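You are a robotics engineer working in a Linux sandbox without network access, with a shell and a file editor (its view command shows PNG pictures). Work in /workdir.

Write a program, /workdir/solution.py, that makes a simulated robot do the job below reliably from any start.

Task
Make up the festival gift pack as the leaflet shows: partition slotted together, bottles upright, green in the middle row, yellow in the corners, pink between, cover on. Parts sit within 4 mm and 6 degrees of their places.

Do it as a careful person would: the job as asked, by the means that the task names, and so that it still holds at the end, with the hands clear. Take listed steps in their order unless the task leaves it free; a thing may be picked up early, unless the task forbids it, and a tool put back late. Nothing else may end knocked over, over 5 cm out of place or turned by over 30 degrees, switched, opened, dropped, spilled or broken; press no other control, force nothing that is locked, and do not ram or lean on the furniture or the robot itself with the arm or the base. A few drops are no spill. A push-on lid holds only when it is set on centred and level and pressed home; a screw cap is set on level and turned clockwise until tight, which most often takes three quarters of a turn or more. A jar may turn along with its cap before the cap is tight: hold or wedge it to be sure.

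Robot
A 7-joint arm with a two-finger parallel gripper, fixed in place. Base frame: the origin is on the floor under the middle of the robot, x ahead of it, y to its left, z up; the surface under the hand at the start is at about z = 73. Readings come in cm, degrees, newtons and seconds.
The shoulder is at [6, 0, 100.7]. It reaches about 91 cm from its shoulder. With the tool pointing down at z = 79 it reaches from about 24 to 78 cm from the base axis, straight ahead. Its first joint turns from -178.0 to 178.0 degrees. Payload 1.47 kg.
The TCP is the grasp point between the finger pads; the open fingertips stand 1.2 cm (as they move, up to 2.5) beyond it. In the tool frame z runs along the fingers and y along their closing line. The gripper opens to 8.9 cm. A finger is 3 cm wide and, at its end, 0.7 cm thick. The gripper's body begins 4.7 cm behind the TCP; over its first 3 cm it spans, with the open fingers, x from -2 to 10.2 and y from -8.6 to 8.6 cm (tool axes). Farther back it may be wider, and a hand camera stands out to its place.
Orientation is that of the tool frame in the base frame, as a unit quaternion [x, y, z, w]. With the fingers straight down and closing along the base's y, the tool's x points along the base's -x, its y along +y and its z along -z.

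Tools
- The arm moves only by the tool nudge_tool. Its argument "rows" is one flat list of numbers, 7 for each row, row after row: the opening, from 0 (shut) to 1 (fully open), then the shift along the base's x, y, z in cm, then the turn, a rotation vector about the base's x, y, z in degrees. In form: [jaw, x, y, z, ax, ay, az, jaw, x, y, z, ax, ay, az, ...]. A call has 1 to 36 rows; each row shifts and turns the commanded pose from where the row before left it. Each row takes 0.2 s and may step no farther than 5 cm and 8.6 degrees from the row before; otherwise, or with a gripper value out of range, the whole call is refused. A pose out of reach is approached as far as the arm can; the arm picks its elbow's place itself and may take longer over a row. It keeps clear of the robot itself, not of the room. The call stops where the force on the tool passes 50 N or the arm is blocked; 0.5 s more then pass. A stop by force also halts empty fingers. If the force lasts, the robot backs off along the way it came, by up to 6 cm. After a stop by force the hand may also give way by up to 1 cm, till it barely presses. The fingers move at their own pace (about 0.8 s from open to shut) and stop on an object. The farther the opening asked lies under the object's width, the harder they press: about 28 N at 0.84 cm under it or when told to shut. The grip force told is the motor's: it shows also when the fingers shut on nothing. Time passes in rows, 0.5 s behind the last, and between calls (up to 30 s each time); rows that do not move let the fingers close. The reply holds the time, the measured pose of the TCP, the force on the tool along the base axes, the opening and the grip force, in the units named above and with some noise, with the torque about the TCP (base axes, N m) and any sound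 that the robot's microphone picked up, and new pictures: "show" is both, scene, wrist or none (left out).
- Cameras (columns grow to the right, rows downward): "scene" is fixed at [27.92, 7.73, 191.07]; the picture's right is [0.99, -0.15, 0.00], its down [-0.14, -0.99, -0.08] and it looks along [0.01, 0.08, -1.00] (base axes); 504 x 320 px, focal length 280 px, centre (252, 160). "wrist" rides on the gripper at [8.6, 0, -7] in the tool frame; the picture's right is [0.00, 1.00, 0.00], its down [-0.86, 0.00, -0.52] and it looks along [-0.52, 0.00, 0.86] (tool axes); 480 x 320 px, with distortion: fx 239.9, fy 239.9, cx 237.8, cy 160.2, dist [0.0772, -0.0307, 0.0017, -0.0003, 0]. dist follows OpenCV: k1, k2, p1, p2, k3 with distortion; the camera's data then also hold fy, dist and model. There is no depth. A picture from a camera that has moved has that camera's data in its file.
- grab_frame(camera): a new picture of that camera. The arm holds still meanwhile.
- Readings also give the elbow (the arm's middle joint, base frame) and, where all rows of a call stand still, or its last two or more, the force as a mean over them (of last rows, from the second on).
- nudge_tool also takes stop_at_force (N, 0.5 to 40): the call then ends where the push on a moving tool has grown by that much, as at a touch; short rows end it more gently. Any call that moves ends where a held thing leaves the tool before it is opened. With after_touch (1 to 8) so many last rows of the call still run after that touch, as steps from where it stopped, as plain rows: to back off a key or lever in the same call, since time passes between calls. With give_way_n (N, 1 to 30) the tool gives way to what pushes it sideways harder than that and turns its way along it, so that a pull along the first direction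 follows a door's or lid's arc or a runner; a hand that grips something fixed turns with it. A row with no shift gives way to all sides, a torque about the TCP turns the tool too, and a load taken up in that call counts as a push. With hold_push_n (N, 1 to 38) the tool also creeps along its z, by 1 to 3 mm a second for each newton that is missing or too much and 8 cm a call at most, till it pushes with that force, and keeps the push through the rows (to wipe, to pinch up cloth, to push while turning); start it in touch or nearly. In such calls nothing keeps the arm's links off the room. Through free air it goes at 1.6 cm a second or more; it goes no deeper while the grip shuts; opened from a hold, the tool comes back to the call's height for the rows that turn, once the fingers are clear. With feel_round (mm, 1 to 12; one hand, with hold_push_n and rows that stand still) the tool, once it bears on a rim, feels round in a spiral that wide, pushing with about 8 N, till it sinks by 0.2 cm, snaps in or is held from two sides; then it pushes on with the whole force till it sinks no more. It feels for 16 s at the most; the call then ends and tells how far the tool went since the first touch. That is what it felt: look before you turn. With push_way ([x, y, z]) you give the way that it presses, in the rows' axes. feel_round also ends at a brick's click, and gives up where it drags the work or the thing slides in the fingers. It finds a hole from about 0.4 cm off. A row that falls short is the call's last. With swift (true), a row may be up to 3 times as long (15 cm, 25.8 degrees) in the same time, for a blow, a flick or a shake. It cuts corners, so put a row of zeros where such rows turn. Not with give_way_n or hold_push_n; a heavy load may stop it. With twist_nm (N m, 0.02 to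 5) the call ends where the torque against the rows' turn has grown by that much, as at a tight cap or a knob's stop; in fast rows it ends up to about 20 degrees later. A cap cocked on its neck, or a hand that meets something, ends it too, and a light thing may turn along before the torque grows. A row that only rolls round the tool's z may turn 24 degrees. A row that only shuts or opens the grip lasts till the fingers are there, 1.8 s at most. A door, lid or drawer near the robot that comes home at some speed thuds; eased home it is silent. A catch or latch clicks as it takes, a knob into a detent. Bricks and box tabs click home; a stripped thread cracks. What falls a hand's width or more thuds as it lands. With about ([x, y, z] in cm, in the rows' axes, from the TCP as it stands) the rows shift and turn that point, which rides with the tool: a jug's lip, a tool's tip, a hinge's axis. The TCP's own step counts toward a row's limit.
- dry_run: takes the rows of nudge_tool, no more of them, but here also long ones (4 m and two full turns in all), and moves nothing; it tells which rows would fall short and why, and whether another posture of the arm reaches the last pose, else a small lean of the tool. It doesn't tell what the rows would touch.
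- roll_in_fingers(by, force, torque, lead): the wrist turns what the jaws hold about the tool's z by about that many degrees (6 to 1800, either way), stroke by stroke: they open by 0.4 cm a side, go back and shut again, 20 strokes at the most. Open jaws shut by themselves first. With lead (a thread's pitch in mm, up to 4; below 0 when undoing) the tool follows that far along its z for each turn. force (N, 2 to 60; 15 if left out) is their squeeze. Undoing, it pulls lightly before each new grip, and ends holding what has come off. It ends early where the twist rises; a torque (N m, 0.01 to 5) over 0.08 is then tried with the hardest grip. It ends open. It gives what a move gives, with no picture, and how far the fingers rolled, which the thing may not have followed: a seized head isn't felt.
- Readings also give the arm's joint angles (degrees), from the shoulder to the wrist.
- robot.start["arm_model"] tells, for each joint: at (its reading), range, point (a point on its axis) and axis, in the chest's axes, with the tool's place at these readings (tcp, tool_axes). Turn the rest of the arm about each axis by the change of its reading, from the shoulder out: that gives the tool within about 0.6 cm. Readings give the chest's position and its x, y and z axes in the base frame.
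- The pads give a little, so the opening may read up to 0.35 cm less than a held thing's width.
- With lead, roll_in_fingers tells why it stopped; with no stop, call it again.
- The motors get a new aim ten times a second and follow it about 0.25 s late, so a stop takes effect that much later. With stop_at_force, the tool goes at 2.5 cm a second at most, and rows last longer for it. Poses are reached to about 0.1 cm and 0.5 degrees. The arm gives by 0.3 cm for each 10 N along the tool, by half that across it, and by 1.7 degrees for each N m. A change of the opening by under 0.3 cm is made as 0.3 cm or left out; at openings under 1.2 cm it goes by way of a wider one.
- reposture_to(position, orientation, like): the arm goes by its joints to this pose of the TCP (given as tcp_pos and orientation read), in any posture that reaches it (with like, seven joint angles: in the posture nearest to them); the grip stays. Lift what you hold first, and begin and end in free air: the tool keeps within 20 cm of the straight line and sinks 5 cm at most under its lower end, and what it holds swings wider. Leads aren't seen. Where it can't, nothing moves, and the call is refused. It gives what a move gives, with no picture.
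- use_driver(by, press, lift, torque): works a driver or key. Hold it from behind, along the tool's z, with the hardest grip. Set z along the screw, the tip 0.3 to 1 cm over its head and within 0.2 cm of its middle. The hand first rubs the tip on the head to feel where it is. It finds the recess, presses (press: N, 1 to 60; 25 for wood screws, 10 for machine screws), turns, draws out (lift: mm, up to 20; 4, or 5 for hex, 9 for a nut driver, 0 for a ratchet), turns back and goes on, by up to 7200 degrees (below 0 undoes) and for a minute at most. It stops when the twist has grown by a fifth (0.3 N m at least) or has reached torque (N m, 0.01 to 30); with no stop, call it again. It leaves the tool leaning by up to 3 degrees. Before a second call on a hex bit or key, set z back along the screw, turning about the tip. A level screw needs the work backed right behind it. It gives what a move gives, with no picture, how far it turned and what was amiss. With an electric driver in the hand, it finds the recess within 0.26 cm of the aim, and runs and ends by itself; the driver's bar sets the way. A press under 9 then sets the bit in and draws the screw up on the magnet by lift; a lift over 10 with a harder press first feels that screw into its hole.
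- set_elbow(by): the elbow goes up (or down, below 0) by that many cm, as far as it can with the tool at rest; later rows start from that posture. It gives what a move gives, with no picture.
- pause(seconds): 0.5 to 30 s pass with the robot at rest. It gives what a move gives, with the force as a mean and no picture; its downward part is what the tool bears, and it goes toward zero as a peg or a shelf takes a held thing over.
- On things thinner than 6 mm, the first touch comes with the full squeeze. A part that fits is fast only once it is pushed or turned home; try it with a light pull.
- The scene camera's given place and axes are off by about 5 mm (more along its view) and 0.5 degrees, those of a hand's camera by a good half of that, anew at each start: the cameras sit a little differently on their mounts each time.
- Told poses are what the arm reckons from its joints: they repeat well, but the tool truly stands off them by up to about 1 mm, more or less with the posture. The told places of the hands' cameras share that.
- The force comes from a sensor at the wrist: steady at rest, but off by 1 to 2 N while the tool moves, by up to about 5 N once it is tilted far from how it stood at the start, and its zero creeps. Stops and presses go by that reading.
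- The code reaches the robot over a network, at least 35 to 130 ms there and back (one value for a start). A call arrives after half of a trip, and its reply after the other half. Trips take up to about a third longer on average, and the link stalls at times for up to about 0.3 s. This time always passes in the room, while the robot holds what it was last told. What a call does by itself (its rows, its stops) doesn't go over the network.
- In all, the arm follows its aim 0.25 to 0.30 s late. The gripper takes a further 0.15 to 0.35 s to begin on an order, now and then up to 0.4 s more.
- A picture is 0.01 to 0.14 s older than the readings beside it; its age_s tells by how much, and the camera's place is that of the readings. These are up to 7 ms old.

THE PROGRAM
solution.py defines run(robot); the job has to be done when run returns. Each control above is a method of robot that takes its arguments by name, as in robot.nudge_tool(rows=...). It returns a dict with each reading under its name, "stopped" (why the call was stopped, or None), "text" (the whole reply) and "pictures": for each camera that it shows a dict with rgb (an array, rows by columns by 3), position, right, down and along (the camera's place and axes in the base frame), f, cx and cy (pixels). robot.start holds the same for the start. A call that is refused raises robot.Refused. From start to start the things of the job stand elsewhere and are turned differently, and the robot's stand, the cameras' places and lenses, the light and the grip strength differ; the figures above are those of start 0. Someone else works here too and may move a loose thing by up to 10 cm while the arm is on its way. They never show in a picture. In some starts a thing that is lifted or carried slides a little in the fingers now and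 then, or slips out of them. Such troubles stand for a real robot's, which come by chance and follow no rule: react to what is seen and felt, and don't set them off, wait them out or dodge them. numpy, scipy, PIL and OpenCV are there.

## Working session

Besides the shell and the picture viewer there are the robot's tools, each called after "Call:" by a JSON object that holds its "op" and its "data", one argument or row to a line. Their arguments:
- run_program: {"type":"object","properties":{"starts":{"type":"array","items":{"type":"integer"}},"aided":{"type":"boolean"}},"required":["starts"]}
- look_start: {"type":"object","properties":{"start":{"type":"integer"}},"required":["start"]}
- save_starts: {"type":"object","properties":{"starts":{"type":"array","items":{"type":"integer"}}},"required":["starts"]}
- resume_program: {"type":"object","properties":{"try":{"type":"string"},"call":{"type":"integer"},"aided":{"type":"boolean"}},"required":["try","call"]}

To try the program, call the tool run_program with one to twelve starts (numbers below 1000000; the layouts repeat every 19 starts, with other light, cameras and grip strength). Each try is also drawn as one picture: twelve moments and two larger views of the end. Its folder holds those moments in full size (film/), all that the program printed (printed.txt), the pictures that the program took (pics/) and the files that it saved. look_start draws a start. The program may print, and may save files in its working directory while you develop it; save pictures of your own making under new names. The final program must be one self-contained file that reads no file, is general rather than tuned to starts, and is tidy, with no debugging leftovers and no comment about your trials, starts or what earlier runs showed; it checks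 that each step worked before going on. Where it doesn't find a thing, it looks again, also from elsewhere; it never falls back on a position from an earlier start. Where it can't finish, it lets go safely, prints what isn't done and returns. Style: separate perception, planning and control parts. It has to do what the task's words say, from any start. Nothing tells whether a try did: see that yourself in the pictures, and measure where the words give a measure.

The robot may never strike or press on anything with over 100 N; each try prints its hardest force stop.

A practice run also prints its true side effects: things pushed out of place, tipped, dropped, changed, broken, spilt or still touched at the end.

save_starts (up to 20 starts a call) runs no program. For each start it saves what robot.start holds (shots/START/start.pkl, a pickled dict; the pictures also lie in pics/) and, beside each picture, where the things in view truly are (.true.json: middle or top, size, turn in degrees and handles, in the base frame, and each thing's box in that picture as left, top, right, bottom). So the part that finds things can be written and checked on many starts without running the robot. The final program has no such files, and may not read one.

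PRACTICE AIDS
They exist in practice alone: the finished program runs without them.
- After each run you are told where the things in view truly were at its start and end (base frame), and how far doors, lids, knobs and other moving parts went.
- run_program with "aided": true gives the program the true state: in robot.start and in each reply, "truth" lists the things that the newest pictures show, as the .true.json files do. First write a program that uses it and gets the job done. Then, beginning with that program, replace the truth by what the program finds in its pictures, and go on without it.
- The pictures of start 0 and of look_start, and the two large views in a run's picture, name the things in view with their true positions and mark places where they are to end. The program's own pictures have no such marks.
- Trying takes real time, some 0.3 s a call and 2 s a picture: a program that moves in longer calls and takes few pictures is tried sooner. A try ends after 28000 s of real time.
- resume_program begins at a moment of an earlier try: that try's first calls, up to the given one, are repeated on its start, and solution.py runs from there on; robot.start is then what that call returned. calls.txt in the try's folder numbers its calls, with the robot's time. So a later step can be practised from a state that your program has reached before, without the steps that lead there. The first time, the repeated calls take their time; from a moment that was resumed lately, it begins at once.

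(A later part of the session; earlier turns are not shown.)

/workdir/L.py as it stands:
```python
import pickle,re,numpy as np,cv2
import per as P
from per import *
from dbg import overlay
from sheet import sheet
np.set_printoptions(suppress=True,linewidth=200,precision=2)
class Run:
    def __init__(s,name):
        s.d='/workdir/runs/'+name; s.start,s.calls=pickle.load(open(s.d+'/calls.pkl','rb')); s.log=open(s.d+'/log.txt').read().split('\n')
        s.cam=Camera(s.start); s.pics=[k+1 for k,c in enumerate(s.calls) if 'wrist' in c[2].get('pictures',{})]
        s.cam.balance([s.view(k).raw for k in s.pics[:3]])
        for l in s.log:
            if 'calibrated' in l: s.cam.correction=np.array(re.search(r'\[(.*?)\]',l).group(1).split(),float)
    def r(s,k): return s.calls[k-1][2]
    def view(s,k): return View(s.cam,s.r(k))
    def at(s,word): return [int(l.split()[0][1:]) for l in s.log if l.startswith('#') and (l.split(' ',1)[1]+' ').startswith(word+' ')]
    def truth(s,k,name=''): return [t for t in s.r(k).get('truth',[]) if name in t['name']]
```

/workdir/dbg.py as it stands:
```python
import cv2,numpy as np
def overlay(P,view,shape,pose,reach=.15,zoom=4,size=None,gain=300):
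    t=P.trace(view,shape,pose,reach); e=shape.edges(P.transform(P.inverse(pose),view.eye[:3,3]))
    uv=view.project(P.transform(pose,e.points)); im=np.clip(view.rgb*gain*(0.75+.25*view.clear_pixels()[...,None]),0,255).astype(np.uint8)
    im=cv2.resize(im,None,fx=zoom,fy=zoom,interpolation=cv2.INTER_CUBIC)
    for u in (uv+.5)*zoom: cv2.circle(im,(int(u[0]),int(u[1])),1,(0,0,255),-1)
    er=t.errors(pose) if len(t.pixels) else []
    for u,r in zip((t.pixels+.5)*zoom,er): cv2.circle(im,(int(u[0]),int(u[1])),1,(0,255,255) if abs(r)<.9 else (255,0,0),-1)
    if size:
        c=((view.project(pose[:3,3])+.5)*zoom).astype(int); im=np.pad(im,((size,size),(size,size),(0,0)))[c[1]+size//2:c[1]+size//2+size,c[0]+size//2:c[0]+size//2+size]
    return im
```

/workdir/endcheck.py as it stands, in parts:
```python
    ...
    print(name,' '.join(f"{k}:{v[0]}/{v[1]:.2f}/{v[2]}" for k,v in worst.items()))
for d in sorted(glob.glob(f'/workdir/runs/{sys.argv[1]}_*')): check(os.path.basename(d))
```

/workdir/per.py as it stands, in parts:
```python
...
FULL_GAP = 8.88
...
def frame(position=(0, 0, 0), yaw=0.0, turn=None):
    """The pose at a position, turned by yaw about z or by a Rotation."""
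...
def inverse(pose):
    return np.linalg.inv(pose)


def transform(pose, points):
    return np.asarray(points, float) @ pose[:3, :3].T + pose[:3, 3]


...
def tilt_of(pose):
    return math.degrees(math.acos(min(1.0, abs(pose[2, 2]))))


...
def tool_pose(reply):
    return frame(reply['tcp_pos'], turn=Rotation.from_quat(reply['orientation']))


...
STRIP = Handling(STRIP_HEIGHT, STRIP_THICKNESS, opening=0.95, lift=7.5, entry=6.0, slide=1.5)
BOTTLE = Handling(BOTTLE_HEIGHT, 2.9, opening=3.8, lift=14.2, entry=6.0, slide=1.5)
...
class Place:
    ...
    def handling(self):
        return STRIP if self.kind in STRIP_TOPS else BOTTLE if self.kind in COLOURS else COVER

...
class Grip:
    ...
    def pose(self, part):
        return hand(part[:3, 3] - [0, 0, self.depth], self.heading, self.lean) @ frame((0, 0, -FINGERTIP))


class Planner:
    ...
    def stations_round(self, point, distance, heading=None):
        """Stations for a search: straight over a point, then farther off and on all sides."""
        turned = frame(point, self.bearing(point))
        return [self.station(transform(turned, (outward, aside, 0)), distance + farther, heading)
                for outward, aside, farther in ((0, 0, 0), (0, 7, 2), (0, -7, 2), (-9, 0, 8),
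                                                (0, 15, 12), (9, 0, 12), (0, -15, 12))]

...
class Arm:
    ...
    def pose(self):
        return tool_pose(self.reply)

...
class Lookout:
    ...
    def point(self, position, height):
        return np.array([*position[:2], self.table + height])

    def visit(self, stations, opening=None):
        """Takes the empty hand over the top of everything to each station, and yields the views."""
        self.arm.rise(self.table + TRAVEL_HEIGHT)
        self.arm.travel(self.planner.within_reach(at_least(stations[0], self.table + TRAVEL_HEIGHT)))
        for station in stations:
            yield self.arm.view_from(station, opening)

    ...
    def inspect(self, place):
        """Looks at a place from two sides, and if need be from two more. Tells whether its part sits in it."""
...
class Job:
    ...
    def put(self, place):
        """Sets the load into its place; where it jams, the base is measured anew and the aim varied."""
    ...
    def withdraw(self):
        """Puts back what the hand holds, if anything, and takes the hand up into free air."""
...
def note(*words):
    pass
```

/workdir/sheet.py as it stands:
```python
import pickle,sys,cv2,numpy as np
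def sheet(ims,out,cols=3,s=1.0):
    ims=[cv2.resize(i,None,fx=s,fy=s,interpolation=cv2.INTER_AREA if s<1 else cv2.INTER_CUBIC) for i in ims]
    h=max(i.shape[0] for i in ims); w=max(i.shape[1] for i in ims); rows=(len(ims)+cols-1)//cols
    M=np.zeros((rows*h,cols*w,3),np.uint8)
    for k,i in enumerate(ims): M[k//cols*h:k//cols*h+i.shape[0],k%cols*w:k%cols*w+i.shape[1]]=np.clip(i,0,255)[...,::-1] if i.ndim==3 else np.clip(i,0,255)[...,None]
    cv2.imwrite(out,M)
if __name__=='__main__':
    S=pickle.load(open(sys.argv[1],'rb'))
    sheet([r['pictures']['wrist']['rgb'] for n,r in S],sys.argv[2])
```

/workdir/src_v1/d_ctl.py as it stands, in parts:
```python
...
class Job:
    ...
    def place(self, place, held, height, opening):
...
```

```bash
cd /workdir && cat > t33.py <<'E'
from L import *
import glob,os
allv=[]
for d in sorted(glob.glob('runs/01[456]_*')):
    R=Run(os.path.basename(d)); out=[]
    for k in R.at('home'):
        if k+2>len(R.calls): continue
        r0,r1,r2=R.r(k),R.r(k+1),R.r(k+2); T=tool_pose(r0)
        kind='strip' if r0['finger_gap']<1 else 'bottle' if r0['finger_gap']<3.2 else 'cover'
        def pos(r):
            c=[t for t in r.get('truth',[]) if kind in t['name']]
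            return np.array(min(c,key=lambda t:np.hypot(*(np.array(t['centre'][:2])-transform(T,(0,0,.7))[:2])))['centre']) if c else None
        p=[pos(r) for r in (r0,r1,r2)]
        if any(q is None for q in p): continue
        d1,d2=(T[:3,:3].T@(q-p[0]) for q in p[1:])
        dF=np.array(r1['wrist_force'])-np.array(r2['wrist_force'])
        allv.append((kind,np.linalg.norm(d1),np.linalg.norm(d2)))
        if max(np.linalg.norm(d1),np.linalg.norm(d2))>.17 or np.linalg.norm(dF)>1.2: print(d[5:],k,kind,'rel',d1,'after',d2,'dF',dF,'mean',r1.get('mean force'),'lean %.0f'%tilt_of(T),'gap',r0['finger_gap'],r0['gripper_force'])
print(len(allv))
E
python t33.py
```

```text
014_start0 252 bottle rel [-0.18  0.09 -0.  ] after [-0.18  0.09 -0.  ] dF [0.3 0.1 0.5] mean [0.4, 0.8, 0.2] lean 0 gap 2.88 27.7
015_start1 149 bottle rel [0.12 0.27 0.  ] after [0.12 0.27 0.  ] dF [-0.1  0.2  0.1] mean [0.2, 0.04, -0.41] lean 0 gap 2.88 26.1
015_start12 130 bottle rel [ 0.   -0.36 -0.  ] after [ 0.   -0.36 -0.  ] dF [0.4 0.3 0.8] mean [-0.49, -0.02, -0.34] lean 0 gap 2.82 27.6
015_start12 325 bottle rel [0. 0. 0.] after [0. 0. 0.] dF [-0.3  0.2  1.2] mean [-0.56, -0.62, -0.27] lean 12 gap 2.88 28.1
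015_start12 340 cover rel [0.2  0.03 0.09] after [0.2  0.03 0.09] dF [-0.1  0.1 -0.3] mean [-0.29, 0.85, 1.81] lean 24 gap 3.52 27.8
015_start2 153 bottle rel [ 0.03 -0.2  -0.  ] after [ 0.03 -0.2  -0.  ] dF [ 0.  -0.2  0.2] mean [-0.08, -0.34, 0.16] lean 0 gap 2.88 28.3
015_start7 191 bottle rel [-0.13 -0.16  0.  ] after [-0.13 -0.16  0.  ] dF [-0.5 -0.6  0.1] mean [1.25, -0.27, 0.19] lean 0 gap 2.89 28.1
016_start11 114 bottle rel [-0.03  0.42 -0.  ] after [-0.11 -0.43  0.  ] dF [-0.4  0.3 -1.5] mean [-0.54, 0.14, -1.41] lean 0 gap 2.88 20.9
016_start13 234 bottle rel [-0.18  0.1  -0.  ] after [-0.18  0.1  -0.  ] dF [-0.6  0.1  0.4] mean [0.31, -0.21, -0.06] lean 0 gap 2.89 21.6
016_start15 206 bottle rel [0. 0. 0.] after [0. 0. 0.] dF [ 0.   0.  -1.5] mean [-0.01, 0.32, -0.46] lean 0 gap 2.88 28.4
016_start15 303 bottle rel [-0.07 -0.31 -0.  ] after [-0.07 -0.31 -0.  ] dF [0.  0.1 0. ] mean [-0.31, 0.4, 0.17] lean 0 gap 2.88 28.6
016_start17 221 bottle rel [-0.15  0.13  0.  ] after [-0.15  0.13  0.  ] dF [ 0.  -0.1  0. ] mean [-0.24, 0.28, -0.29] lean 0 gap 2.88 28.3
016_start18 174 bottle rel [0. 0. 0.] after [0. 0. 0.] dF [ 0.3 -0.2 -1.3] mean [-0.38, -1.5, -1.03] lean 0 gap 2.88 28.1
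016_start6 114 bottle rel [-0.05  0.28  0.  ] after [-0.05  0.28  0.  ] dF [0.3 0.1 0.3] mean [0.26, -0.49, 0.19] lean 0 gap 2.89 27.5
016_start8 130 bottle rel [-0.11 -0.34  0.  ] after [-0.11 -0.34  0.  ] dF [-0.1 -0.1  0.3] mean [0.42, 0.56, 0.51] lean 0 gap 2.88 28.5
347
```

```bash
cd /workdir && cat > src/y_drop.py <<'E'


# ---- development: drops parts on purpose, by opening the fingers ----
import random
DROP = dict(strip=1.0, bottle=0.6, cover=1.0, early=0.4, skip=True)
class _Dropper:
    def __init__(s, robot):
        s._r = robot; s.start = robot.start; s.Refused = robot.Refused; s.left = None; s.job = None; s.done = set()
        s.rnd = random.Random(int(abs(sum(robot.start['tcp_pos'])) * 100) + SEED); s.load = None
    def __getattr__(s, name): return getattr(s._r, name)
    def nudge_tool(s, rows, **k):
        load = s.job.arm.load
        if load is not s.load:
            s.load = load; s.left = None
            key = len(s.job.to_do)
            if load and key not in s.done:
                s.done.add(key)
                kind = 'strip' if load.handling is STRIP else 'bottle' if load.handling is BOTTLE else 'cover'
                if s.rnd.random() < DROP[kind]:
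                    s.left = s.rnd.choice([1, 2, 2, 3]) if s.rnd.random() < DROP['early'] * (kind == 'strip') else s.rnd.randrange(4, 40)
        R = np.array(rows).reshape(-1, 7)
        if s.left is None or not load: return s._r.nudge_tool(rows=rows, **k)
        if s.left >= len(R):
            s.left -= len(R); return s._r.nudge_tool(rows=rows, **k)
        R = R[:s.left + 3].copy(); R[s.left:, 0] = (load.handling.width + 0.45) / FULL_GAP
        R = np.vstack([R, [R[-1, 0], 0, 0, 0, 0, 0, 0]]); n = s.left; s.left = None
        s._r.nudge_tool(rows=R.ravel().tolist())
        r = dict(s._r.nudge_tool(rows=[0.0] * 7)); r['stopped'] = 'dropped on purpose'
        note('DROPPED', n, r['tcp_pos'])
        return r
_Job = Job
class Job(_Job):
    def __init__(s, robot):
        d = _Dropper(robot); super().__init__(d); d.job = s
E
cat > src/x_exp.py <<'E'
    def fill(s, place):
        L = s.lookout
        pick = s.pick_strip if place.handling is STRIP else s.pick_bottle if place.handling is BOTTLE else s.pick_cover
        try:
            pick(place); s.put(place); L.inspect(place)
        except GiveUp as e: note('SKIP', e)
        except Mishap as e:
            note('MISHAP', e); at = s.arm.pose[:3, 3]; s.withdraw()
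            views = list(L.visit(s.planner.stations_round(L.point(at, 1), 36)[:3], FULL_GAP))
            note('FALLEN', place.kind, [(t['name'][:5], t['centre'], t['yaw'], t['tilt']) for t in s.arm.reply['truth'] if t['tilt'] > 2 and 'eaflet' not in t['name']])
            if not L.inspect(place):
                L.waiting = []
                try: pick(place); s.put(place); note('RETRY', L.inspect(place))
                except (GiveUp, Mishap) as e: note('SKIP', e); s.withdraw()
E
cat > build.sh <<'E'
#!/bin/bash
# dev build: solution.py with logging.  "./build.sh final": the clean program.  "./build.sh drop SEED [extra.py]": drops parts on purpose
cd /workdir; cat src/a_head.py src/b_see.py src/c_plan.py src/d_ctl.py > /tmp/all.py
grep -v '^ *note(' /tmp/all.py > final.py
(cat /tmp/all.py; printf '\n\ndef note(*words):\n    pass\n') > per.py
if [ "$1" = final ]; then cp final.py solution.py
elif [ "$1" = drop ]; then (cat /tmp/all.py src/y_drop.py $3; echo "SEED = $2"; cat src/z_dev.py) > solution.py
else cat /tmp/all.py src/z_dev.py > solution.py; fi
python -c "import solution, final, per"
E
./build.sh drop 1 src/x_exp.py; python - <<'E'
from L import *
R=Run('016_start2'); m=R.start['arm_model']; print(m['range'],m['at']); print(np.array(m['point'])); print(np.array(m['axis'])); print(m['tcp'])
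E
```

```text
[[-175.0, 175.0], [-116.0, 118.0], [-175.0, 175.0], [-3.0, 181.0], [-175.0, 175.0], [-95.0, 178.0], [-175.0, 175.0]] [-26.49, -0.42, 0.33, 111.58, 0.01, 68.86, 153.81]
[[  6.     0.     0.  ]
 [  6.     0.     0.  ]
 [  5.81   0.1   29.3 ]
 [ 10.52  -2.22  29.34]
 [ 41.7  -17.54  24.2 ]
 [ 41.7  -17.54  24.2 ]
 [ 48.52 -20.88  14.5 ]]
[[ 0.    0.    1.  ]
 [ 0.45  0.9   0.  ]
 [-0.01  0.    1.  ]
 [ 0.44  0.9   0.  ]
 [ 0.84 -0.41 -0.36]
 [ 0.44  0.9   0.  ]
 [-0.    0.   -1.  ]]
[48.52, -20.88, -0.48]
```

Call:
{"op": "run_program", "data": {
  "starts": [0,2,6,8,11,14],
  "aided": true
}}

```text
start 0: the program ran to its end; ended at 2464 s after 1188 calls; force stops 0; side effects: gift khus was dropped, not set down; gift khus was dropped, not set down; gift mango was dropped, not set down; gift khus was dropped, not set down; picture: runs/017_start0/film.png
truly, at the start (base frame, cm): gift pack base middle [31.3, 34.1, 76.0], turned 71.0 degrees; gift pack cover middle [16.3, 65.4, 79.5], turned -38.0 degrees; long partition strip middle [8.3, 55.0, 76.8], turned -38.0 degrees; long partition strip middle [9.7, 56.8, 76.8], turned -38.0 degrees; short partition strip middle [4.1, 49.6, 76.8], turned -38.0 degrees; short partition strip middle [5.5, 51.4, 76.8], turned -38.0 degrees; short partition strip middle [6.9, 53.2, 76.8], turned -38.0 degrees; mango sherbet bottle middle [49.2, 1.7, 80.0], turned 72.0 degrees; rose sherbet bottle middle [54.8, -4.0, 80.0], turned 63.0 degrees; rose sherbet bottle middle [60.3, 1.3, 80.0], turned 45.0 degrees; mango sherbet bottle middle [54.6, 7.0, 80.0], turned 54.0 degrees; khus sherbet bottle middle [41.6, 7.7, 80.0], turned -62.0 degrees; khus sherbet bottle middle [48.9, 14.6, 80.0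], turned 51.0 degrees; khus sherbet bottle middle [54.5, 18.0, 80.0], turned 45.0 degrees; khus sherbet bottle middle [59.9, 23.4, 80.0], turned 27.0 degrees; mango sherbet bottle middle [60.1, 12.3, 80.0], turned 36.0 degrees
truly, at the end (base frame, cm): gift pack base middle [31.2, 33.9, 76.0], turned 71.0 degrees; gift pack cover middle [25.0, 46.2, 83.1], turned -29.0 degrees; long partition strip middle [31.6, 34.8, 76.6], turned -110.0 degrees; long partition strip middle [10.6, 60.2, 75.1], turned -36.0 degrees; short partition strip middle [3.8, 49.1, 76.8], turned -38.0 degrees; short partition strip middle [5.1, 50.9, 76.8], turned -38.0 degrees; short partition strip middle [6.5, 52.7, 76.8], turned -38.0 degrees; mango sherbet bottle middle [49.3, 6.0, 80.0], turned 73.0 degrees; rose sherbet bottle middle [27.1, 38.2, 80.0], turned 128.0 degrees; rose sherbet bottle middle [25.2, 32.7, 80.0], turned 105.0 degrees; mango sherbet bottle middle [23.6, 28.0, 80.0], turned 104.0 degrees; khus sherbet bottle middle [34.5, 26.3, 78.3], turned -43.0 degrees; khus sherbet bottle middle [29.0, 25.5, 80.6], turned 78.0 degrees; khus sherbet bottle middle [50.5, 22.6, 75.9], turned 62.0 degrees; khus sherbet bottle middle [59.9, 23.4, 80.0], turned 26.0 degrees; mango sherbet bottle middle [28.9, 43.2, 80.0], turned 86.0 degrees
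The gift pack is made up.

start 2: the program ran to its end; ended at 1343 s after 596 calls; force stops 1, the hardest at 59 N; side effects: gift cover was dropped, not set down; gift rose was dropped, not set down; gift mango was dropped, not set down; gift khus was dropped, not set down; gift rose was dropped, not set down; gift mango was dropped, not set down; picture: runs/017_start2/film.png
truly, at the start (base frame, cm): gift pack base middle [45.7, -1.2, 76.0], turned -86.0 degrees; gift pack cover middle [53.4, 32.1, 79.5], turned -89.0 degrees; long partition strip middle [40.3, 32.0, 76.8], turned -89.0 degrees; long partition strip middle [42.6, 32.0, 76.8], turned -89.0 degrees; short partition strip middle [33.4, 31.9, 76.8], turned -89.0 degrees; short partition strip middle [35.7, 31.9, 76.8], turned -89.0 degrees; short partition strip middle [38.0, 31.9, 76.8], turned -89.0 degrees; mango sherbet bottle middle [33.8, -33.6, 80.0], turned 39.0 degrees; rose sherbet bottle middle [33.9, -43.0, 80.0], turned -175.0 degrees; rose sherbet bottle middle [42.9, -39.9, 80.0], turned 12.0 degrees; mango sherbet bottle middle [41.3, -32.1, 80.0], turned 21.0 degrees; khus sherbet bottle middle [32.2, -25.8, 80.0], turned -15.0 degrees; khus sherbet bottle middle [39.6, -24.2, 80.0], turned 30.0 degrees; khus sherbet bottle middle [47.1, -22.7, 80.0], turned 12.0 degrees; khus sherbet bottle middle [54.5, -21.1, 80.0], turned -6.0 degrees; mango sherbet bottle middle [48.7, -30.5, 80.0], turned 3.0 degrees
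truly, at the end (base frame, cm): gift pack base middle [45.7, -1.2, 76.0], turned -86.0 degrees; gift pack cover middle [48.1, 31.7, 80.4], turned -85.0 degrees; long partition strip middle [48.3, -1.0, 76.8], turned 94.0 degrees; long partition strip middle [42.6, 32.0, 76.8], turned -89.0 degrees; short partition strip middle [45.7, -1.6, 76.8], turned -167.0 degrees; short partition strip middle [28.9, 31.8, 73.1], turned -89.0 degrees; short partition strip middle [46.1, -6.2, 76.8], turned 179.0 degrees; mango sherbet bottle middle [39.8, 6.4, 80.0], turned 104.0 degrees; rose sherbet bottle middle [48.4, -19.5, 76.0], turned 179.0 degrees; rose sherbet bottle middle [51.2, -3.5, 80.0], turned 56.0 degrees; mango sherbet bottle middle [51.5, -8.7, 80.0], turned 52.0 degrees; khus sherbet bottle middle [44.4, 6.3, 80.0], turned 14.0 degrees; khus sherbet bottle middle [46.2, -9.3, 80.0], turned 50.0 degrees; khus sherbet bottle middle [45.4, 1.5, 80.0], turned 43.0 degrees; khus sherbet bottle middle [66.4, -14.2, 75.2], turned -33.0 degrees; mango sherbet bottle middle [50.5, 7.1, 80.0], turned 48.0 degrees
The gift pack is made up.

start 6: the program ran to its end; ended at 2155 s after 1026 calls; force stops 1, the hardest at 58 N; side effects: gift cover on the floor; gift cover is still touched; picture: runs/017_start6/film.png
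truly, at the start (base frame, cm): gift pack base middle [33.3, 37.3, 76.0], turned 41.0 degrees; gift pack cover middle [15.6, 65.8, 79.5], turned -45.0 degrees; long partition strip middle [6.3, 56.6, 76.8], turned -45.0 degrees; long partition strip middle [7.9, 58.2, 76.8], turned -45.0 degrees; short partition strip middle [1.4, 51.7, 76.8], turned -45.0 degrees; short partition strip middle [3.0, 53.3, 76.8], turned -45.0 degrees; short partition strip middle [4.7, 55.0, 76.8], turned -45.0 degrees; mango sherbet bottle middle [47.6, 6.8, 80.0], turned 74.0 degrees; rose sherbet bottle middle [53.9, -0.4, 80.0], turned 155.0 degrees; rose sherbet bottle middle [58.6, 7.0, 80.0], turned 47.0 degrees; mango sherbet bottle middle [52.7, 12.4, 80.0], turned 56.0 degrees; khus sherbet bottle middle [41.7, 12.2, 80.0], turned 20.0 degrees; khus sherbet bottle middle [46.8, 17.8, 80.0], turned 65.0 degrees; khus sherbet bottle middle [51.9, 23.4, 80.0], turned 47.0 degrees; khus sherbet bottle middle [57.1, 29.0, 80.0], turned 29.0 degrees; mango sherbet bottle middle [57.8, 18.0, 80.0], turned 38.0 degrees
truly, at the end (base frame, cm): gift pack base middle [33.4, 37.4, 76.0], turned 41.0 degrees; gift pack cover middle [-18.0, 19.1, 9.8], turned -70.0 degrees; long partition strip middle [31.7, 39.4, 76.8], turned -139.0 degrees; long partition strip middle [40.1, 40.4, 77.8], turned -124.0 degrees; short partition strip middle [29.9, 34.4, 76.8], turned -35.0 degrees; short partition strip middle [3.0, 53.3, 76.8], turned -45.0 degrees; short partition strip middle [4.3, 54.7, 76.8], turned -45.0 degrees; mango sherbet bottle middle [34.0, 29.8, 81.6], turned 131.0 degrees; rose sherbet bottle middle [54.0, -1.2, 76.0], turned -176.0 degrees; rose sherbet bottle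 middle [74.7, -3.7, 75.2], turned -24.0 degrees; mango sherbet bottle middle [36.0, 46.6, 80.0], turned 99.0 degrees; khus sherbet bottle middle [41.7, 12.2, 80.0], turned 21.0 degrees; khus sherbet bottle middle [27.8, 32.8, 80.0], turned 103.0 degrees; khus sherbet bottle middle [51.0, 22.9, 80.0], turned 54.0 degrees; khus sherbet bottle middle [57.1, 28.7, 80.0], turned 29.0 degrees; mango sherbet bottle middle [23.9, 35.7, 80.0], turned 86.0 degrees
The gift pack is made up.

start 8: the program ran to its end; ended at 1586 s after 709 calls; force stops 0; side effects: gift mango was dropped, not set down; gift rose was dropped, not set down; gift rose was dropped, not set down; picture: runs/017_start8/film.png
truly, at the start (base frame, cm): gift pack base middle [56.9, 15.6, 76.0], turned -16.0 degrees; gift pack cover middle [61.3, 47.9, 79.5], turned 79.0 degrees; long partition strip middle [47.6, 46.3, 76.8], turned -102.0 degrees; long partition strip middle [49.9, 45.8, 76.8], turned -102.0 degrees; short partition strip middle [40.9, 47.7, 76.8], turned -102.0 degrees; short partition strip middle [43.1, 47.2, 76.8], turned -102.0 degrees; short partition strip middle [45.4, 46.7, 76.8], turned -102.0 degrees; mango sherbet bottle middle [41.8, -11.6, 80.0], turned 20.0 degrees; rose sherbet bottle middle [40.9, -19.6, 80.0], turned 11.0 degrees; rose sherbet bottle middle [48.5, -20.5, 80.0], turned -7.0 degrees; mango sherbet bottle middle [49.4, -12.5, 80.0], turned 2.0 degrees; khus sherbet bottle middle [42.8, -3.7, 80.0], turned -34.0 degrees; khus sherbet bottle middle [50.3, -4.6, 80.0], turned 11.0 degrees; khus sherbet bottle middle [57.9, -5.4, 80.0], turned -7.0 degrees; khus sherbet bottle middle [65.4, -6.3, 80.0], turned -25.0 degrees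; mango sherbet bottle middle [56.9, -13.4, 80.0], turned -16.0 degrees
truly, at the end (base frame, cm): gift pack base middle [56.9, 15.5, 76.0], turned -16.0 degrees; gift pack cover middle [56.2, 14.1, 87.3], turned -16.0 degrees; long partition strip middle [57.7, 18.1, 76.8], turned 164.0 degrees; long partition strip middle [56.2, 13.0, 76.8], turned 164.0 degrees; short partition strip middle [56.9, 15.5, 76.8], turned -106.0 degrees; short partition strip middle [70.0, 28.2, 73.7], turned -42.0 degrees; short partition strip middle [51.8, 17.0, 76.8], turned -107.0 degrees; mango sherbet bottle middle [49.7, -14.4, 76.0], turned 71.0 degrees; rose sherbet bottle middle [56.6, -3.7, 76.0], turned -19.0 degrees; rose sherbet bottle middle [55.9, 21.2, 80.0], turned 44.0 degrees; mango sherbet bottle middle [37.4, 29.7, 75.2], turned 99.0 degrees; khus sherbet bottle middle [49.2, 17.6, 80.0], turned -5.0 degrees; khus sherbet bottle middle [54.4, 16.2, 80.0], turned 37.0 degrees; khus sherbet bottle middle [73.9, 2.4, 75.2], turned -23.0 degrees; khus sherbet bottle middle [59.4, 14.8, 80.0], turned -3.0 degrees; mango sherbet bottle middle [66.0, 18.4, 80.0], turned 18.0 degrees
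The gift pack is made up.

start 11: the program ran to its end; ended at 2262 s after 1122 calls; force stops 0; side effects: gift mango on the floor; picture: runs/017_start11/film.png
truly, at the start (base frame, cm): gift pack base middle [34.8, 30.1, 76.0], turned 4.0 degrees; gift pack cover middle [22.2, 59.7, 79.5], turned -43.0 degrees; long partition strip middle [13.2, 50.1, 76.8], turned -43.0 degrees; long partition strip middle [14.8, 51.8, 76.8], turned -43.0 degrees; short partition strip middle [8.5, 45.1, 76.8], turned -43.0 degrees; short partition strip middle [10.1, 46.8, 76.8], turned -43.0 degrees; short partition strip middle [11.7, 48.5, 76.8], turned -43.0 degrees; mango sherbet bottle middle [55.1, -2.1, 80.0], turned -60.0 degrees; rose sherbet bottle middle [64.1, -8.8, 80.0], turned 49.0 degrees; rose sherbet bottle middle [68.3, -2.2, 80.0], turned 46.0 degrees; mango sherbet bottle middle [62.6, 3.4, 80.0], turned 55.0 degrees; khus sherbet bottle middle [50.1, 3.1, 80.0], turned 121.0 degrees; khus sherbet bottle middle [56.9, 9.0, 80.0], turned 64.0 degrees; khus sherbet bottle middle [62.2, 14.4, 80.0], turned 46.0 degrees; khus sherbet bottle middle [67.5, 19.8, 80.0], turned 28.0 degrees; mango sherbet bottle middle [67.9, 8.8, 80.0], turned 37.0 degrees
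truly, at the end (base frame, cm): gift pack base middle [34.8, 30.0, 76.0], turned 4.0 degrees; gift pack cover middle [30.4, 62.4, 79.6], turned -88.0 degrees; long partition strip middle [26.6, 42.7, 73.8], turned -161.0 degrees; long partition strip middle [34.6, 32.6, 76.8], turned -176.0 degrees; short partition strip middle [40.2, 30.4, 76.8], turned -83.0 degrees; short partition strip middle [38.5, 30.6, 79.9], turned -78.0 degrees; rose sherbet bottle middle [64.2, -8.8, 80.0], turned 49.0 degrees; rose sherbet bottle middle [31.8, 35.1, 80.0], turned 99.0 degrees; mango sherbet bottle middle [26.7, 34.5, 80.0], turned 122.0 degrees; khus sherbet bottle middle [49.3, 3.2, 80.0], turned 122.0 degrees; khus sherbet bottle middle [32.1, 29.8, 80.0], turned 102.0 degrees; khus sherbet bottle middle [26.9, 29.5, 80.0], turned 85.0 degrees; khus sherbet bottle middle [41.9, 54.4, 75.2], turned 43.0 degrees; mango sherbet bottle middle [37.2, 30.6, 86.3], turned 55.0 degrees; rose sherbet bottle middle [32.5, 24.5, 80.0], turned 68.0 degrees; rose sherbet bottle middle [79.0, 8.7, 80.0], turned 73.0 degrees
The gift pack is made up.

start 14: the program ran to its end; ended at 2450 s after 1198 calls; force stops 0; side effects: gift khus on the floor; gift rose on the floor; gift khus was dropped, not set down; gift khus was dropped, not set down; gift rose was dropped, not set down; gift rose was dropped, not set down; picture: runs/017_start14/film.png
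truly, at the start (base frame, cm): gift pack base middle [39.4, 47.6, 76.0], turned 153.0 degrees; gift pack cover middle [16.1, 77.6, 79.5], turned -48.0 degrees; long partition strip middle [6.4, 68.8, 76.8], turned -48.0 degrees; long partition strip middle [8.1, 70.3, 76.8], turned -48.0 degrees; short partition strip middle [1.3, 64.1, 76.8], turned -48.0 degrees; short partition strip middle [3.0, 65.7, 76.8], turned -48.0 degrees; short partition strip middle [4.7, 67.2, 76.8], turned -48.0 degrees; mango sherbet bottle middle [49.8, 14.3, 80.0], turned 70.0 degrees; rose sherbet bottle middle [56.0, 9.8, 80.0], turned -131.0 degrees; rose sherbet bottle middle [60.9, 13.7, 80.0], turned 43.0 degrees; mango sherbet bottle middle [55.4, 19.5, 80.0], turned 52.0 degrees; khus sherbet bottle middle [44.3, 20.1, 80.0], turned 16.0 degrees; khus sherbet bottle middle [49.9, 25.3, 80.0], turned 61.0 degrees; khus sherbet bottle middle [55.4, 30.5, 80.0], turned 43.0 degrees; khus sherbet bottle middle [60.9, 35.8, 80.0], turned 25.0 degrees; mango sherbet bottle middle [60.9, 24.7, 80.0], turned 34.0 degrees
truly, at the end (base frame, cm): gift pack base middle [39.4, 47.6, 76.0], turned 153.0 degrees; gift pack cover middle [27.7, 58.8, 83.0], turned -92.0 degrees; long partition strip middle [6.2, 68.8, 76.8], turned -48.0 degrees; long partition strip middle [40.5, 50.0, 76.8], turned 153.0 degrees; short partition strip middle [46.5, 43.7, 79.7], turned -114.0 degrees; short partition strip middle [3.0, 65.7, 76.8], turned -48.0 degrees; short partition strip middle [4.6, 67.1, 76.8], turned -48.0 degrees; mango sherbet bottle middle [49.8, 14.3, 80.0], turned 70.0 degrees; rose sherbet bottle middle [55.5, 9.9, 80.0], turned -130.0 degrees; rose sherbet bottle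 middle [45.9, 32.0, 75.5], turned 78.0 degrees; mango sherbet bottle middle [55.6, 19.5, 80.0], turned 48.0 degrees; khus sherbet bottle middle [5.1, 40.8, 2.2], turned 123.0 degrees; khus sherbet bottle middle [32.4, 51.5, 80.0], turned 92.0 degrees; khus sherbet bottle middle [33.8, 47.2, 76.0], turned 102.0 degrees; khus sherbet bottle middle [41.0, 44.9, 78.7], turned 91.0 degrees; mango sherbet bottle middle [34.4, 55.9, 80.0], turned 73.0 degrees
The gift pack is made up.
```

```bash
cd /workdir && cat > t34.py <<'E'
from L import *
import glob,os,sys
for d in sorted(glob.glob(f'runs/{sys.argv[1]}_*')):
    R=Run(os.path.basename(d)); print('==',d)
    for l in R.log:
        if 'DROPPED' not in l: 
            if 'SKIP' in l or 'RETRY' in l: print('        ',l[:70])
            continue
        k=int(l.split()[0][1:]); n=l.split()[2]; T=tool_pose(R.r(k-2)); g=R.r(k-2)['finger_gap']
        kind='strip' if g<1 else 'bottle' if g<3.2 else 'cover'
        before=[t for t in R.r(k-2).get('truth',[]) if kind in t['name']]
        if not before: print(k,'?');continue
        b=min(before,key=lambda t:np.hypot(*(np.array(t['centre'][:2])-transform(T,(0,0,2))[:2]))); i=R.r(k-2)['truth'].index(b)
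        a=R.r(k+1)['truth'][i]
        base=[t for t in R.start['truth'] if 'base' in t['name']][0]
        p=transform(inverse(frame(base['centre'],base['yaw'])),a['centre'])
        print(k,a['name'][:5],'row',n,'tcp z %.0f'%R.r(k)['tcp_pos'][2],'->',a['centre'],a['yaw'],'tilt',a['tilt'],'BOX' if abs(p[0])<11.5 and abs(p[1])<8.9 else '', 'moved %.1f'%np.hypot(*(np.array(a['centre'])-R.r(k)['tcp_pos'])[:2]))
E
python t34.py 017
```

```text
== runs/017_start0
24 long  row 12 tcp z 100 -> [30.4, 37.1, 79.7] -103.0 tilt 17 BOX moved 1.2
         #108 SKIP the part does not go into its place
121 long  row 4 tcp z 89 -> [8.6, 57.1, 76.8] -38.0 tilt 4  moved 0.1
         #210 SKIP the part does not go into its place
223 short row 2 tcp z 87 -> [3.8, 49.5, 77.8] -38.0 tilt 9  moved 0.2
         #239 SKIP the strip is no longer where it was
         #264 SKIP the fingers met something on their way down
         #289 SKIP the fingers met something on their way down
303 khus  row 3 tcp z 95 -> [29.0, 25.8, 80.3] 88.0 tilt 59 BOX moved 6.0
         #399 SKIP the part does not go into its place
         #573 SKIP the part does not go into its place
587 khus  row 11 tcp z 101 -> [34.2, 25.5, 79.5] -36.0 tilt 70 BOX moved 9.6
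         #608 SKIP the bottle is no longer where it was
617 khus  row 5 tcp z 101 -> [53.4, 24.1, 76.0] 44.0 tilt 82  moved 13.5
         #707 SKIP the part does not go into its place
720 rose  row 8 tcp z 101 -> [46.1, 14.9, 76.0] 164.0 tilt 90  moved 11.3
         #753 RETRY True
         #936 SKIP the part does not go into its place
958 mango row 17 tcp z 101 -> [60.1, 12.3, 80.0] 36.0 tilt 0  moved 32.0
         #976 SKIP no upright pink bottle could be found
1014 mango row 2 tcp z 101 -> [49.0, 5.9, 80.0] 74.0 tilt 0  moved 2.5
         #1119 SKIP the part does not go into its place
1133 khus  row 7 tcp z 101 -> [59.9, 23.4, 80.0] 26.0 tilt 0  moved 12.6
         #1154 SKIP the bottle is no longer where it was
1163 gift  row 3 tcp z 100 -> [25.0, 46.2, 83.1] -29.0 tilt 14  moved 5.1
         #1188 SKIP the cover could not be found again
== runs/017_start11
24 long  row 13 tcp z 98 -> [26.9, 44.5, 76.0] -140.0 tilt 135  moved 6.6
         #52 RETRY True
         #61 SKIP no long strip could be found
69 short row 1 tcp z 85 -> [8.4, 45.1, 76.8] -43.0 tilt 1  moved 0.2
         #98 RETRY True
107 short row 2 tcp z 87 -> [10.1, 46.7, 76.8] -43.0 tilt 0  moved 0.1
         #136 RETRY True
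146 short row 16 tcp z 100 -> [34.8, 30.6, 82.8] -86.0 tilt 0 BOX moved 1.3
         #166 SKIP no short strip could be found
         #349 SKIP the part does not go into its place
378 khus  row 18 tcp z 101 -> [37.0, 31.3, 86.3] 42.0 tilt 0 BOX moved 1.7
         #468 SKIP the part does not go into its place
482 rose  row 9 tcp z 101 -> [59.1, 15.1, 80.0] 62.0 tilt 0  moved 3.6
         #515 RETRY True
         #683 SKIP the part does not go into its place
         #726 RETRY True
         #824 SKIP the bottle is no longer where it was
832 mango row 8 tcp z 101 -> [44.3, -3.1, 2.2] -32.0 tilt 90  moved 10.8
         #865 RETRY True
         #1033 SKIP the part does not go into its place
1070 mango row 18 tcp z 101 -> [36.8, 30.7, 86.3] 60.0 tilt 0 BOX moved 0.7
         #1088 SKIP no upright yellow bottle could be found
1096 gift  row 4 tcp z 100 -> [30.4, 62.4, 79.6] -88.0 tilt 165  moved 26.1
         #1121 SKIP the cover is no longer where it was
== runs/017_start14
23 long  row 2 tcp z 87 -> [5.4, 68.0, 78.0] -48.0 tilt 28  moved 1.3
         #51 RETRY True
         #60 SKIP no long strip could be found
69 short row 18 tcp z 100 -> [42.2, 45.9, 78.1] -117.0 tilt 90 BOX moved 4.2
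         #87 SKIP the fingers met something on their way down
         #112 SKIP the fingers met something on their way down
         #137 SKIP the fingers met something on their way down
150 khus  row 11 tcp z 101 -> [33.9, 47.3, 76.0] 101.0 tilt 90 BOX moved 7.2
         #240 SKIP the part does not go into its place
         #418 SKIP the part does not go into its place
432 khus  row 9 tcp z 101 -> [40.6, 45.1, 78.8] 73.0 tilt 57 BOX moved 3.8
         #465 RETRY True
473 khus  row 12 tcp z 101 -> [5.1, 40.8, 2.2] 123.0 tilt 90  moved 36.9
         #494 SKIP the bottle is no longer where it was
504 khus  row 3 tcp z 96 -> [40.6, 45.1, 78.8] 75.0 tilt 57 BOX moved 8.3
520 rose  row 7 tcp z 101 -> [46.1, 31.9, 75.5] 76.0 tilt 101  moved 7.5
         #610 SKIP the part does not go into its place
624 mango row 17 tcp z 101 -> [60.9, 24.7, 80.0] 34.0 tilt 0  moved 31.0
         #716 SKIP the part does not go into its place
         #828 SKIP the part does not go into its place
         #1065 SKIP the base is no longer where it was
1078 mango row 4 tcp z 96 -> [55.6, 19.5, 80.0] 48.0 tilt 0  moved 0.3
         #1113 SKIP the base is no longer where it was
1126 mango row 5 tcp z 97 -> [55.6, 19.5, 80.0] 48.0 tilt 0  moved 13.3
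         #1161 SKIP the base is no longer where it was
1175 gift  row 6 tcp z 100 -> [27.7, 58.8, 83.0] -92.0 tilt 15  moved 5.0
         #1197 SKIP the cover is no longer where it was
== runs/017_start2
25 long  row 1 tcp z 85 -> [40.3, 32.0, 76.8] -89.0 tilt 0  moved 0.2
         #55 RETRY True
64 long  row 6 tcp z 92 -> [43.4, 32.1, 78.0] -89.0 tilt 17  moved 0.9
         #85 SKIP no long strip could be found
95 short row 6 tcp z 88 -> [45.8, -1.2, 76.8] -175.0 tilt 0 BOX moved 0.2
112 short row 9 tcp z 95 -> [28.9, 31.8, 73.1] -89.0 tilt 90  moved 6.8
         #141 RETRY True
         #152 SKIP no short strip could be found
180 khus  row 10 tcp z 101 -> [66.4, -14.2, 75.2] -33.0 tilt 90  moved 22.3
         #269 SKIP the part does not go into its place
284 khus  row 5 tcp z 96 -> [44.4, 6.3, 80.0] 14.0 tilt 0 BOX moved 0.8
         #311 SKIP the arm was stopped: stopped in row 11: the force on the too
411 mango row 9 tcp z 101 -> [48.7, -30.5, 80.0] 3.0 tilt 0  moved 9.4
         #444 RETRY True
452 rose  row 7 tcp z 101 -> [48.8, -19.6, 76.0] -158.0 tilt 90  moved 8.5
         #470 SKIP no upright pink bottle could be found
493 rose  row 3 tcp z 101 -> [48.4, -19.5, 76.0] 179.0 tilt 90  moved 6.8
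         #526 RETRY True
534 mango row 7 tcp z 101 -> [43.9, -20.3, 80.0] 65.0 tilt 0  moved 4.9
         #567 RETRY True
         #575 SKIP no upright yellow bottle could be found
582 gift  row 11 tcp z 100 -> [48.1, 31.7, 80.4] -85.0 tilt 6  moved 4.5
         #595 SKIP the cover is no longer where it was
== runs/017_start6
23 long  row 1 tcp z 85 -> [6.3, 56.5, 76.8] -45.0 tilt 0  moved 0.2
         #52 RETRY True
62 long  row 16 tcp z 100 -> [33.9, 38.8, 79.5] -136.0 tilt 16 BOX moved 1.1
         #82 SKIP no long strip could be found
90 short row 10 tcp z 95 -> [1.3, 51.6, 76.8] -45.0 tilt 1  moved 0.2
         #214 SKIP the part does not go into its place
247 short row 3 tcp z 88 -> [1.3, 51.7, 76.8] -45.0 tilt 1  moved 0.1
         #247 SKIP the part slipped out of the fingers
258 short row 5 tcp z 88 -> [28.8, 33.4, 77.4] -63.0 tilt 0 BOX moved 0.7
         #277 SKIP the fingers met something on their way down
         #451 SKIP the part does not go into its place
         #620 SKIP the part does not go into its place
635 khus  row 6 tcp z 95 -> [28.0, 32.6, 80.0] 104.0 tilt 0 BOX moved 0.8
         #662 SKIP the arm was stopped: stopped in row 11: the force on the too
676 khus  row 5 tcp z 97 -> [57.1, 28.8, 80.0] 29.0 tilt 0  moved 0.3
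         #767 SKIP the part does not go into its place
794 rose  row 8 tcp z 101 -> [74.7, -3.7, 75.2] -24.0 tilt 90  moved 19.4
         #827 RETRY True
835 rose  row 4 tcp z 101 -> [54.0, -1.1, 76.0] -176.0 tilt 90  moved 12.4
         #856 SKIP the bottle is no longer where it was
         #865 SKIP no upright pink bottle could be found
872 mango row 4 tcp z 96 -> [57.6, 19.5, 80.0] 39.0 tilt 0  moved 1.4
         #921 RETRY True
950 mango row 2 tcp z 101 -> [36.0, 46.6, 80.0] 99.0 tilt 0 BOX moved 18.4
         #986 RETRY False
         #994 SKIP no upright yellow bottle could be found
1001 gift  row 17 tcp z 100 -> [-17.7, 18.9, 10.0] -70.0 tilt 139  moved 43.7
         #1026 SKIP the cover could not be found again
== runs/017_start8
23 long  row 2 tcp z 87 -> [47.7, 46.3, 76.8] -102.0 tilt 0  moved 0.2
         #51 RETRY True
60 long  row 1 tcp z 86 -> [49.9, 45.8, 76.8] -102.0 tilt 0  moved 0.4
         #88 RETRY True
99 short row 2 tcp z 94 -> [56.9, 15.6, 76.8] -106.0 tilt 2 BOX moved 0.3
117 short row 10 tcp z 100 -> [61.0, 25.3, 78.1] -86.0 tilt 102  moved 6.0
         #201 SKIP the part does not go into its place
214 short row 2 tcp z 87 -> [45.3, 46.8, 76.8] -102.0 tilt 3  moved 0.3
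         #242 RETRY True
257 khus  row 12 tcp z 101 -> [73.9, 2.4, 75.2] -23.0 tilt 90  moved 20.7
         #290 RETRY True
         #328 SKIP no upright green bottle could be found
336 rose  row 16 tcp z 101 -> [48.5, -20.5, 80.0] -7.0 tilt 0  moved 38.8
         #369 RETRY True
377 mango row 12 tcp z 101 -> [56.9, -13.4, 80.0] -16.0 tilt 0  moved 25.2
         #410 RETRY True
418 rose  row 14 tcp z 101 -> [56.9, -3.8, 76.0] -19.0 tilt 90  moved 14.4
         #436 SKIP no upright pink bottle could be found
         #466 SKIP no upright pink bottle could be found
473 mango row 7 tcp z 100 -> [56.8, -13.3, 80.0] -15.0 tilt 0  moved 0.3
         #563 SKIP the part does not go into its place
576 mango row 12 tcp z 101 -> [49.3, -12.6, 80.0] 3.0 tilt 0  moved 0.3
         #609 RETRY True
618 mango row 0 tcp z 101 -> [37.4, 29.7, 75.2] 99.0 tilt 90  moved 21.9
         #651 RETRY True
658 mango row 6 tcp z 99 -> [49.7, -14.4, 76.0] 71.0 tilt 90  moved 8.3
         #676 SKIP no upright yellow bottle could be found
684 gift  row 19 tcp z 100 -> [56.2, 14.1, 87.3] -16.0 tilt 19 BOX moved 2.3
         #709 SKIP the cover could not be found again
```

```bash
cd /workdir && grep -h FALLEN runs/017_start{2,8}/log.txt | cut -c1-30 | tr '\n' ' '; python - <<'E'
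from L import *
ims=[]
for n,ks in (('017_start2',(180,452,112,64)),('017_start8',(117,257,418,658)),('017_start14',(23,520)),('017_start0',(24,223))):
    R=Run(n)
    for k0 in ks:
        k=[k for k in R.pics if k>k0][0]
        im=np.ascontiguousarray(np.clip(R.view(k).rgb*320,0,255).astype(np.uint8)); cv2.putText(im,n[4:]+' '+str(k),(4,20),0,.7,(255,0,0),2); ims.append(im)
sheet(ims,'v/a.png',3,1)
E
```

```text
#30 FALLEN long () #69 FALLEN long ((long  (43.40 #100 FALLEN short ((long  (43. #117 FALLEN short ((long  (43. #184 FALLEN green ((long  (43. #289 FALLEN green ((long  (43. #415 FALLEN pink ((long  (43.4 #456 FALLEN pink ((long  (43.4 #497 FALLEN yellow ((long  (43 #538 FALLEN yellow ((long  (43 #586 FALLEN cover ((gift  (48. #28 FALLEN long () #65 FALLEN long () #104 FALLEN short () #121 FALLEN short ((short (61. #219 FALLEN short ((short (61. #261 FALLEN green ((short (61. #340 FALLEN pink ((short (70.0 #381 FALLEN pink ((short (70.0 #422 FALLEN pink ((short (70.0 #452 FALLEN pink ((short (70.0 #477 FALLEN yellow ((short (70 #580 FALLEN yellow ((short (70 #622 FALLEN yellow ((short (70 #662 FALLEN yellow ((short (70 #688 FALLEN cover ((gift  (56. 
```

View /workdir/v/a.png

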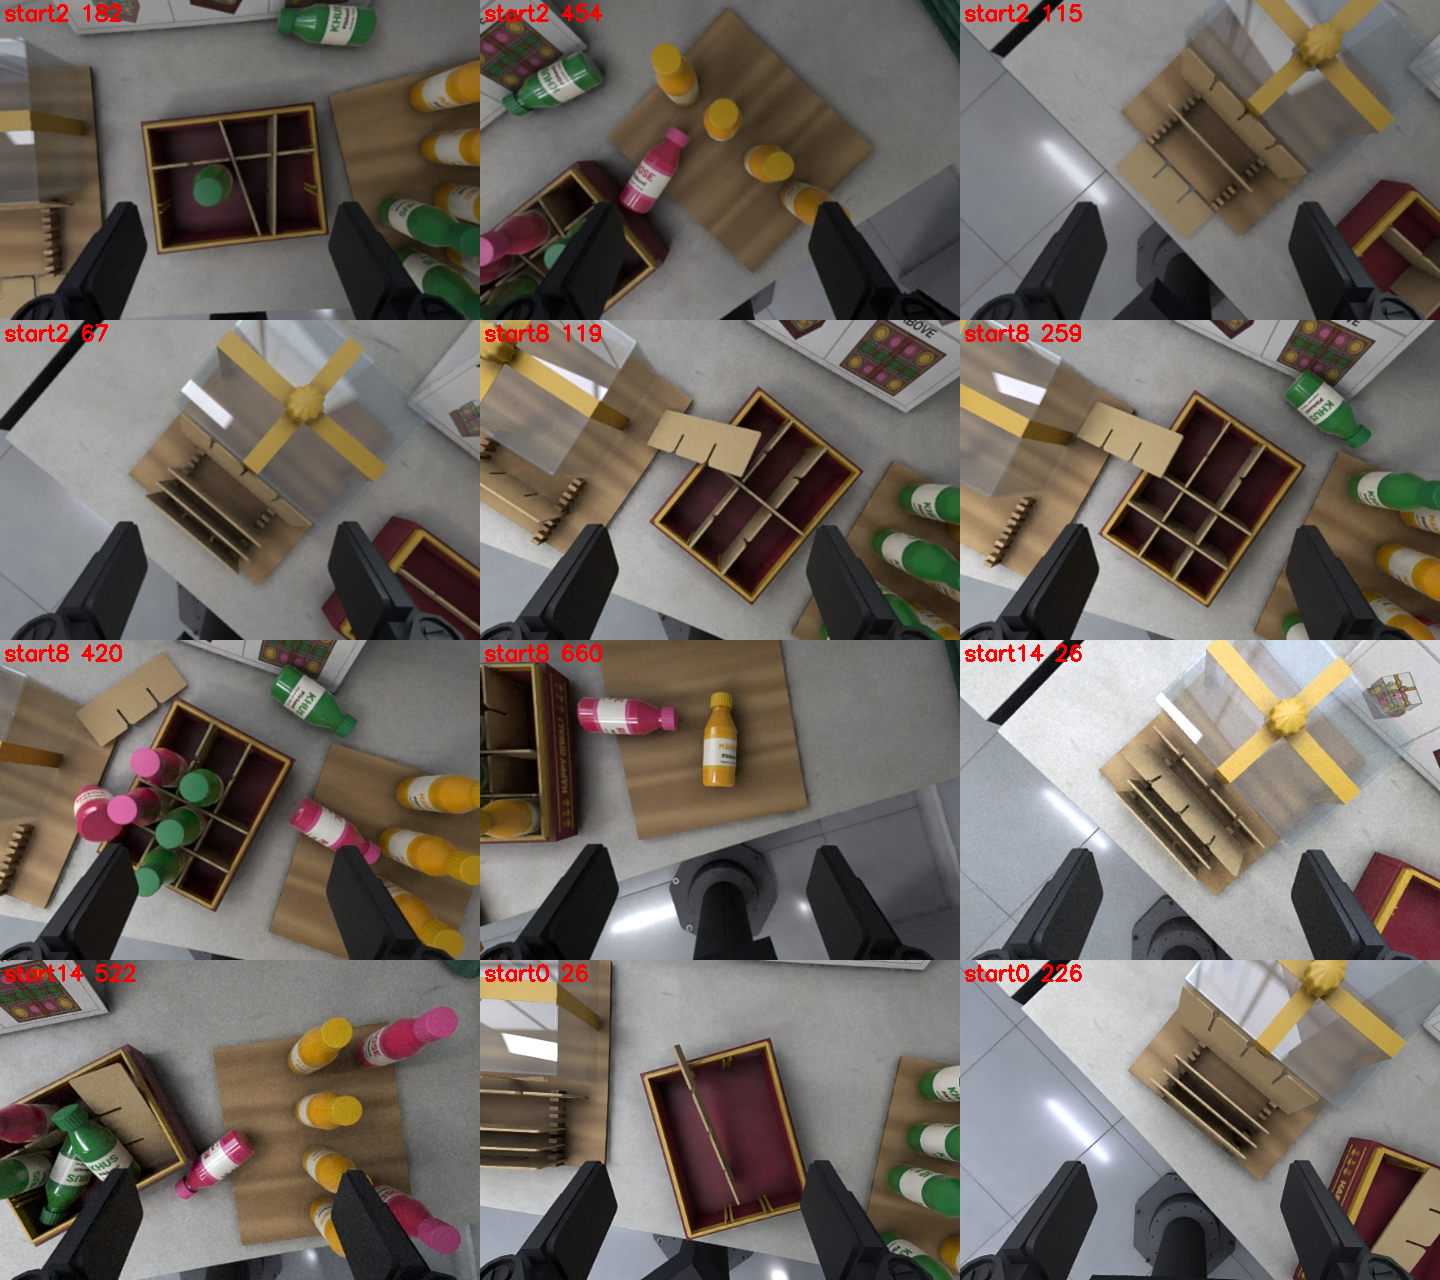

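```bash
cd /workdir && python - <<'E'
from L import *
import glob,os
best=[]
for n in ('016_start2','016_start8','016_start15','016_start11'):
    R=Run(n)
    for k in R.pics[:3]:
        im=np.ascontiguousarray(np.clip(R.view(k).rgb*300,0,255).astype(np.uint8)); cv2.putText(im,n[4:]+' '+str(k),(4,20),0,.7,(255,0,0),2); best.append(im)
sheet(best,'v/a.png',3,1)
E
ls v pics | head -60
```

```text
pics:

v:
a.png
b.png
c.png
```

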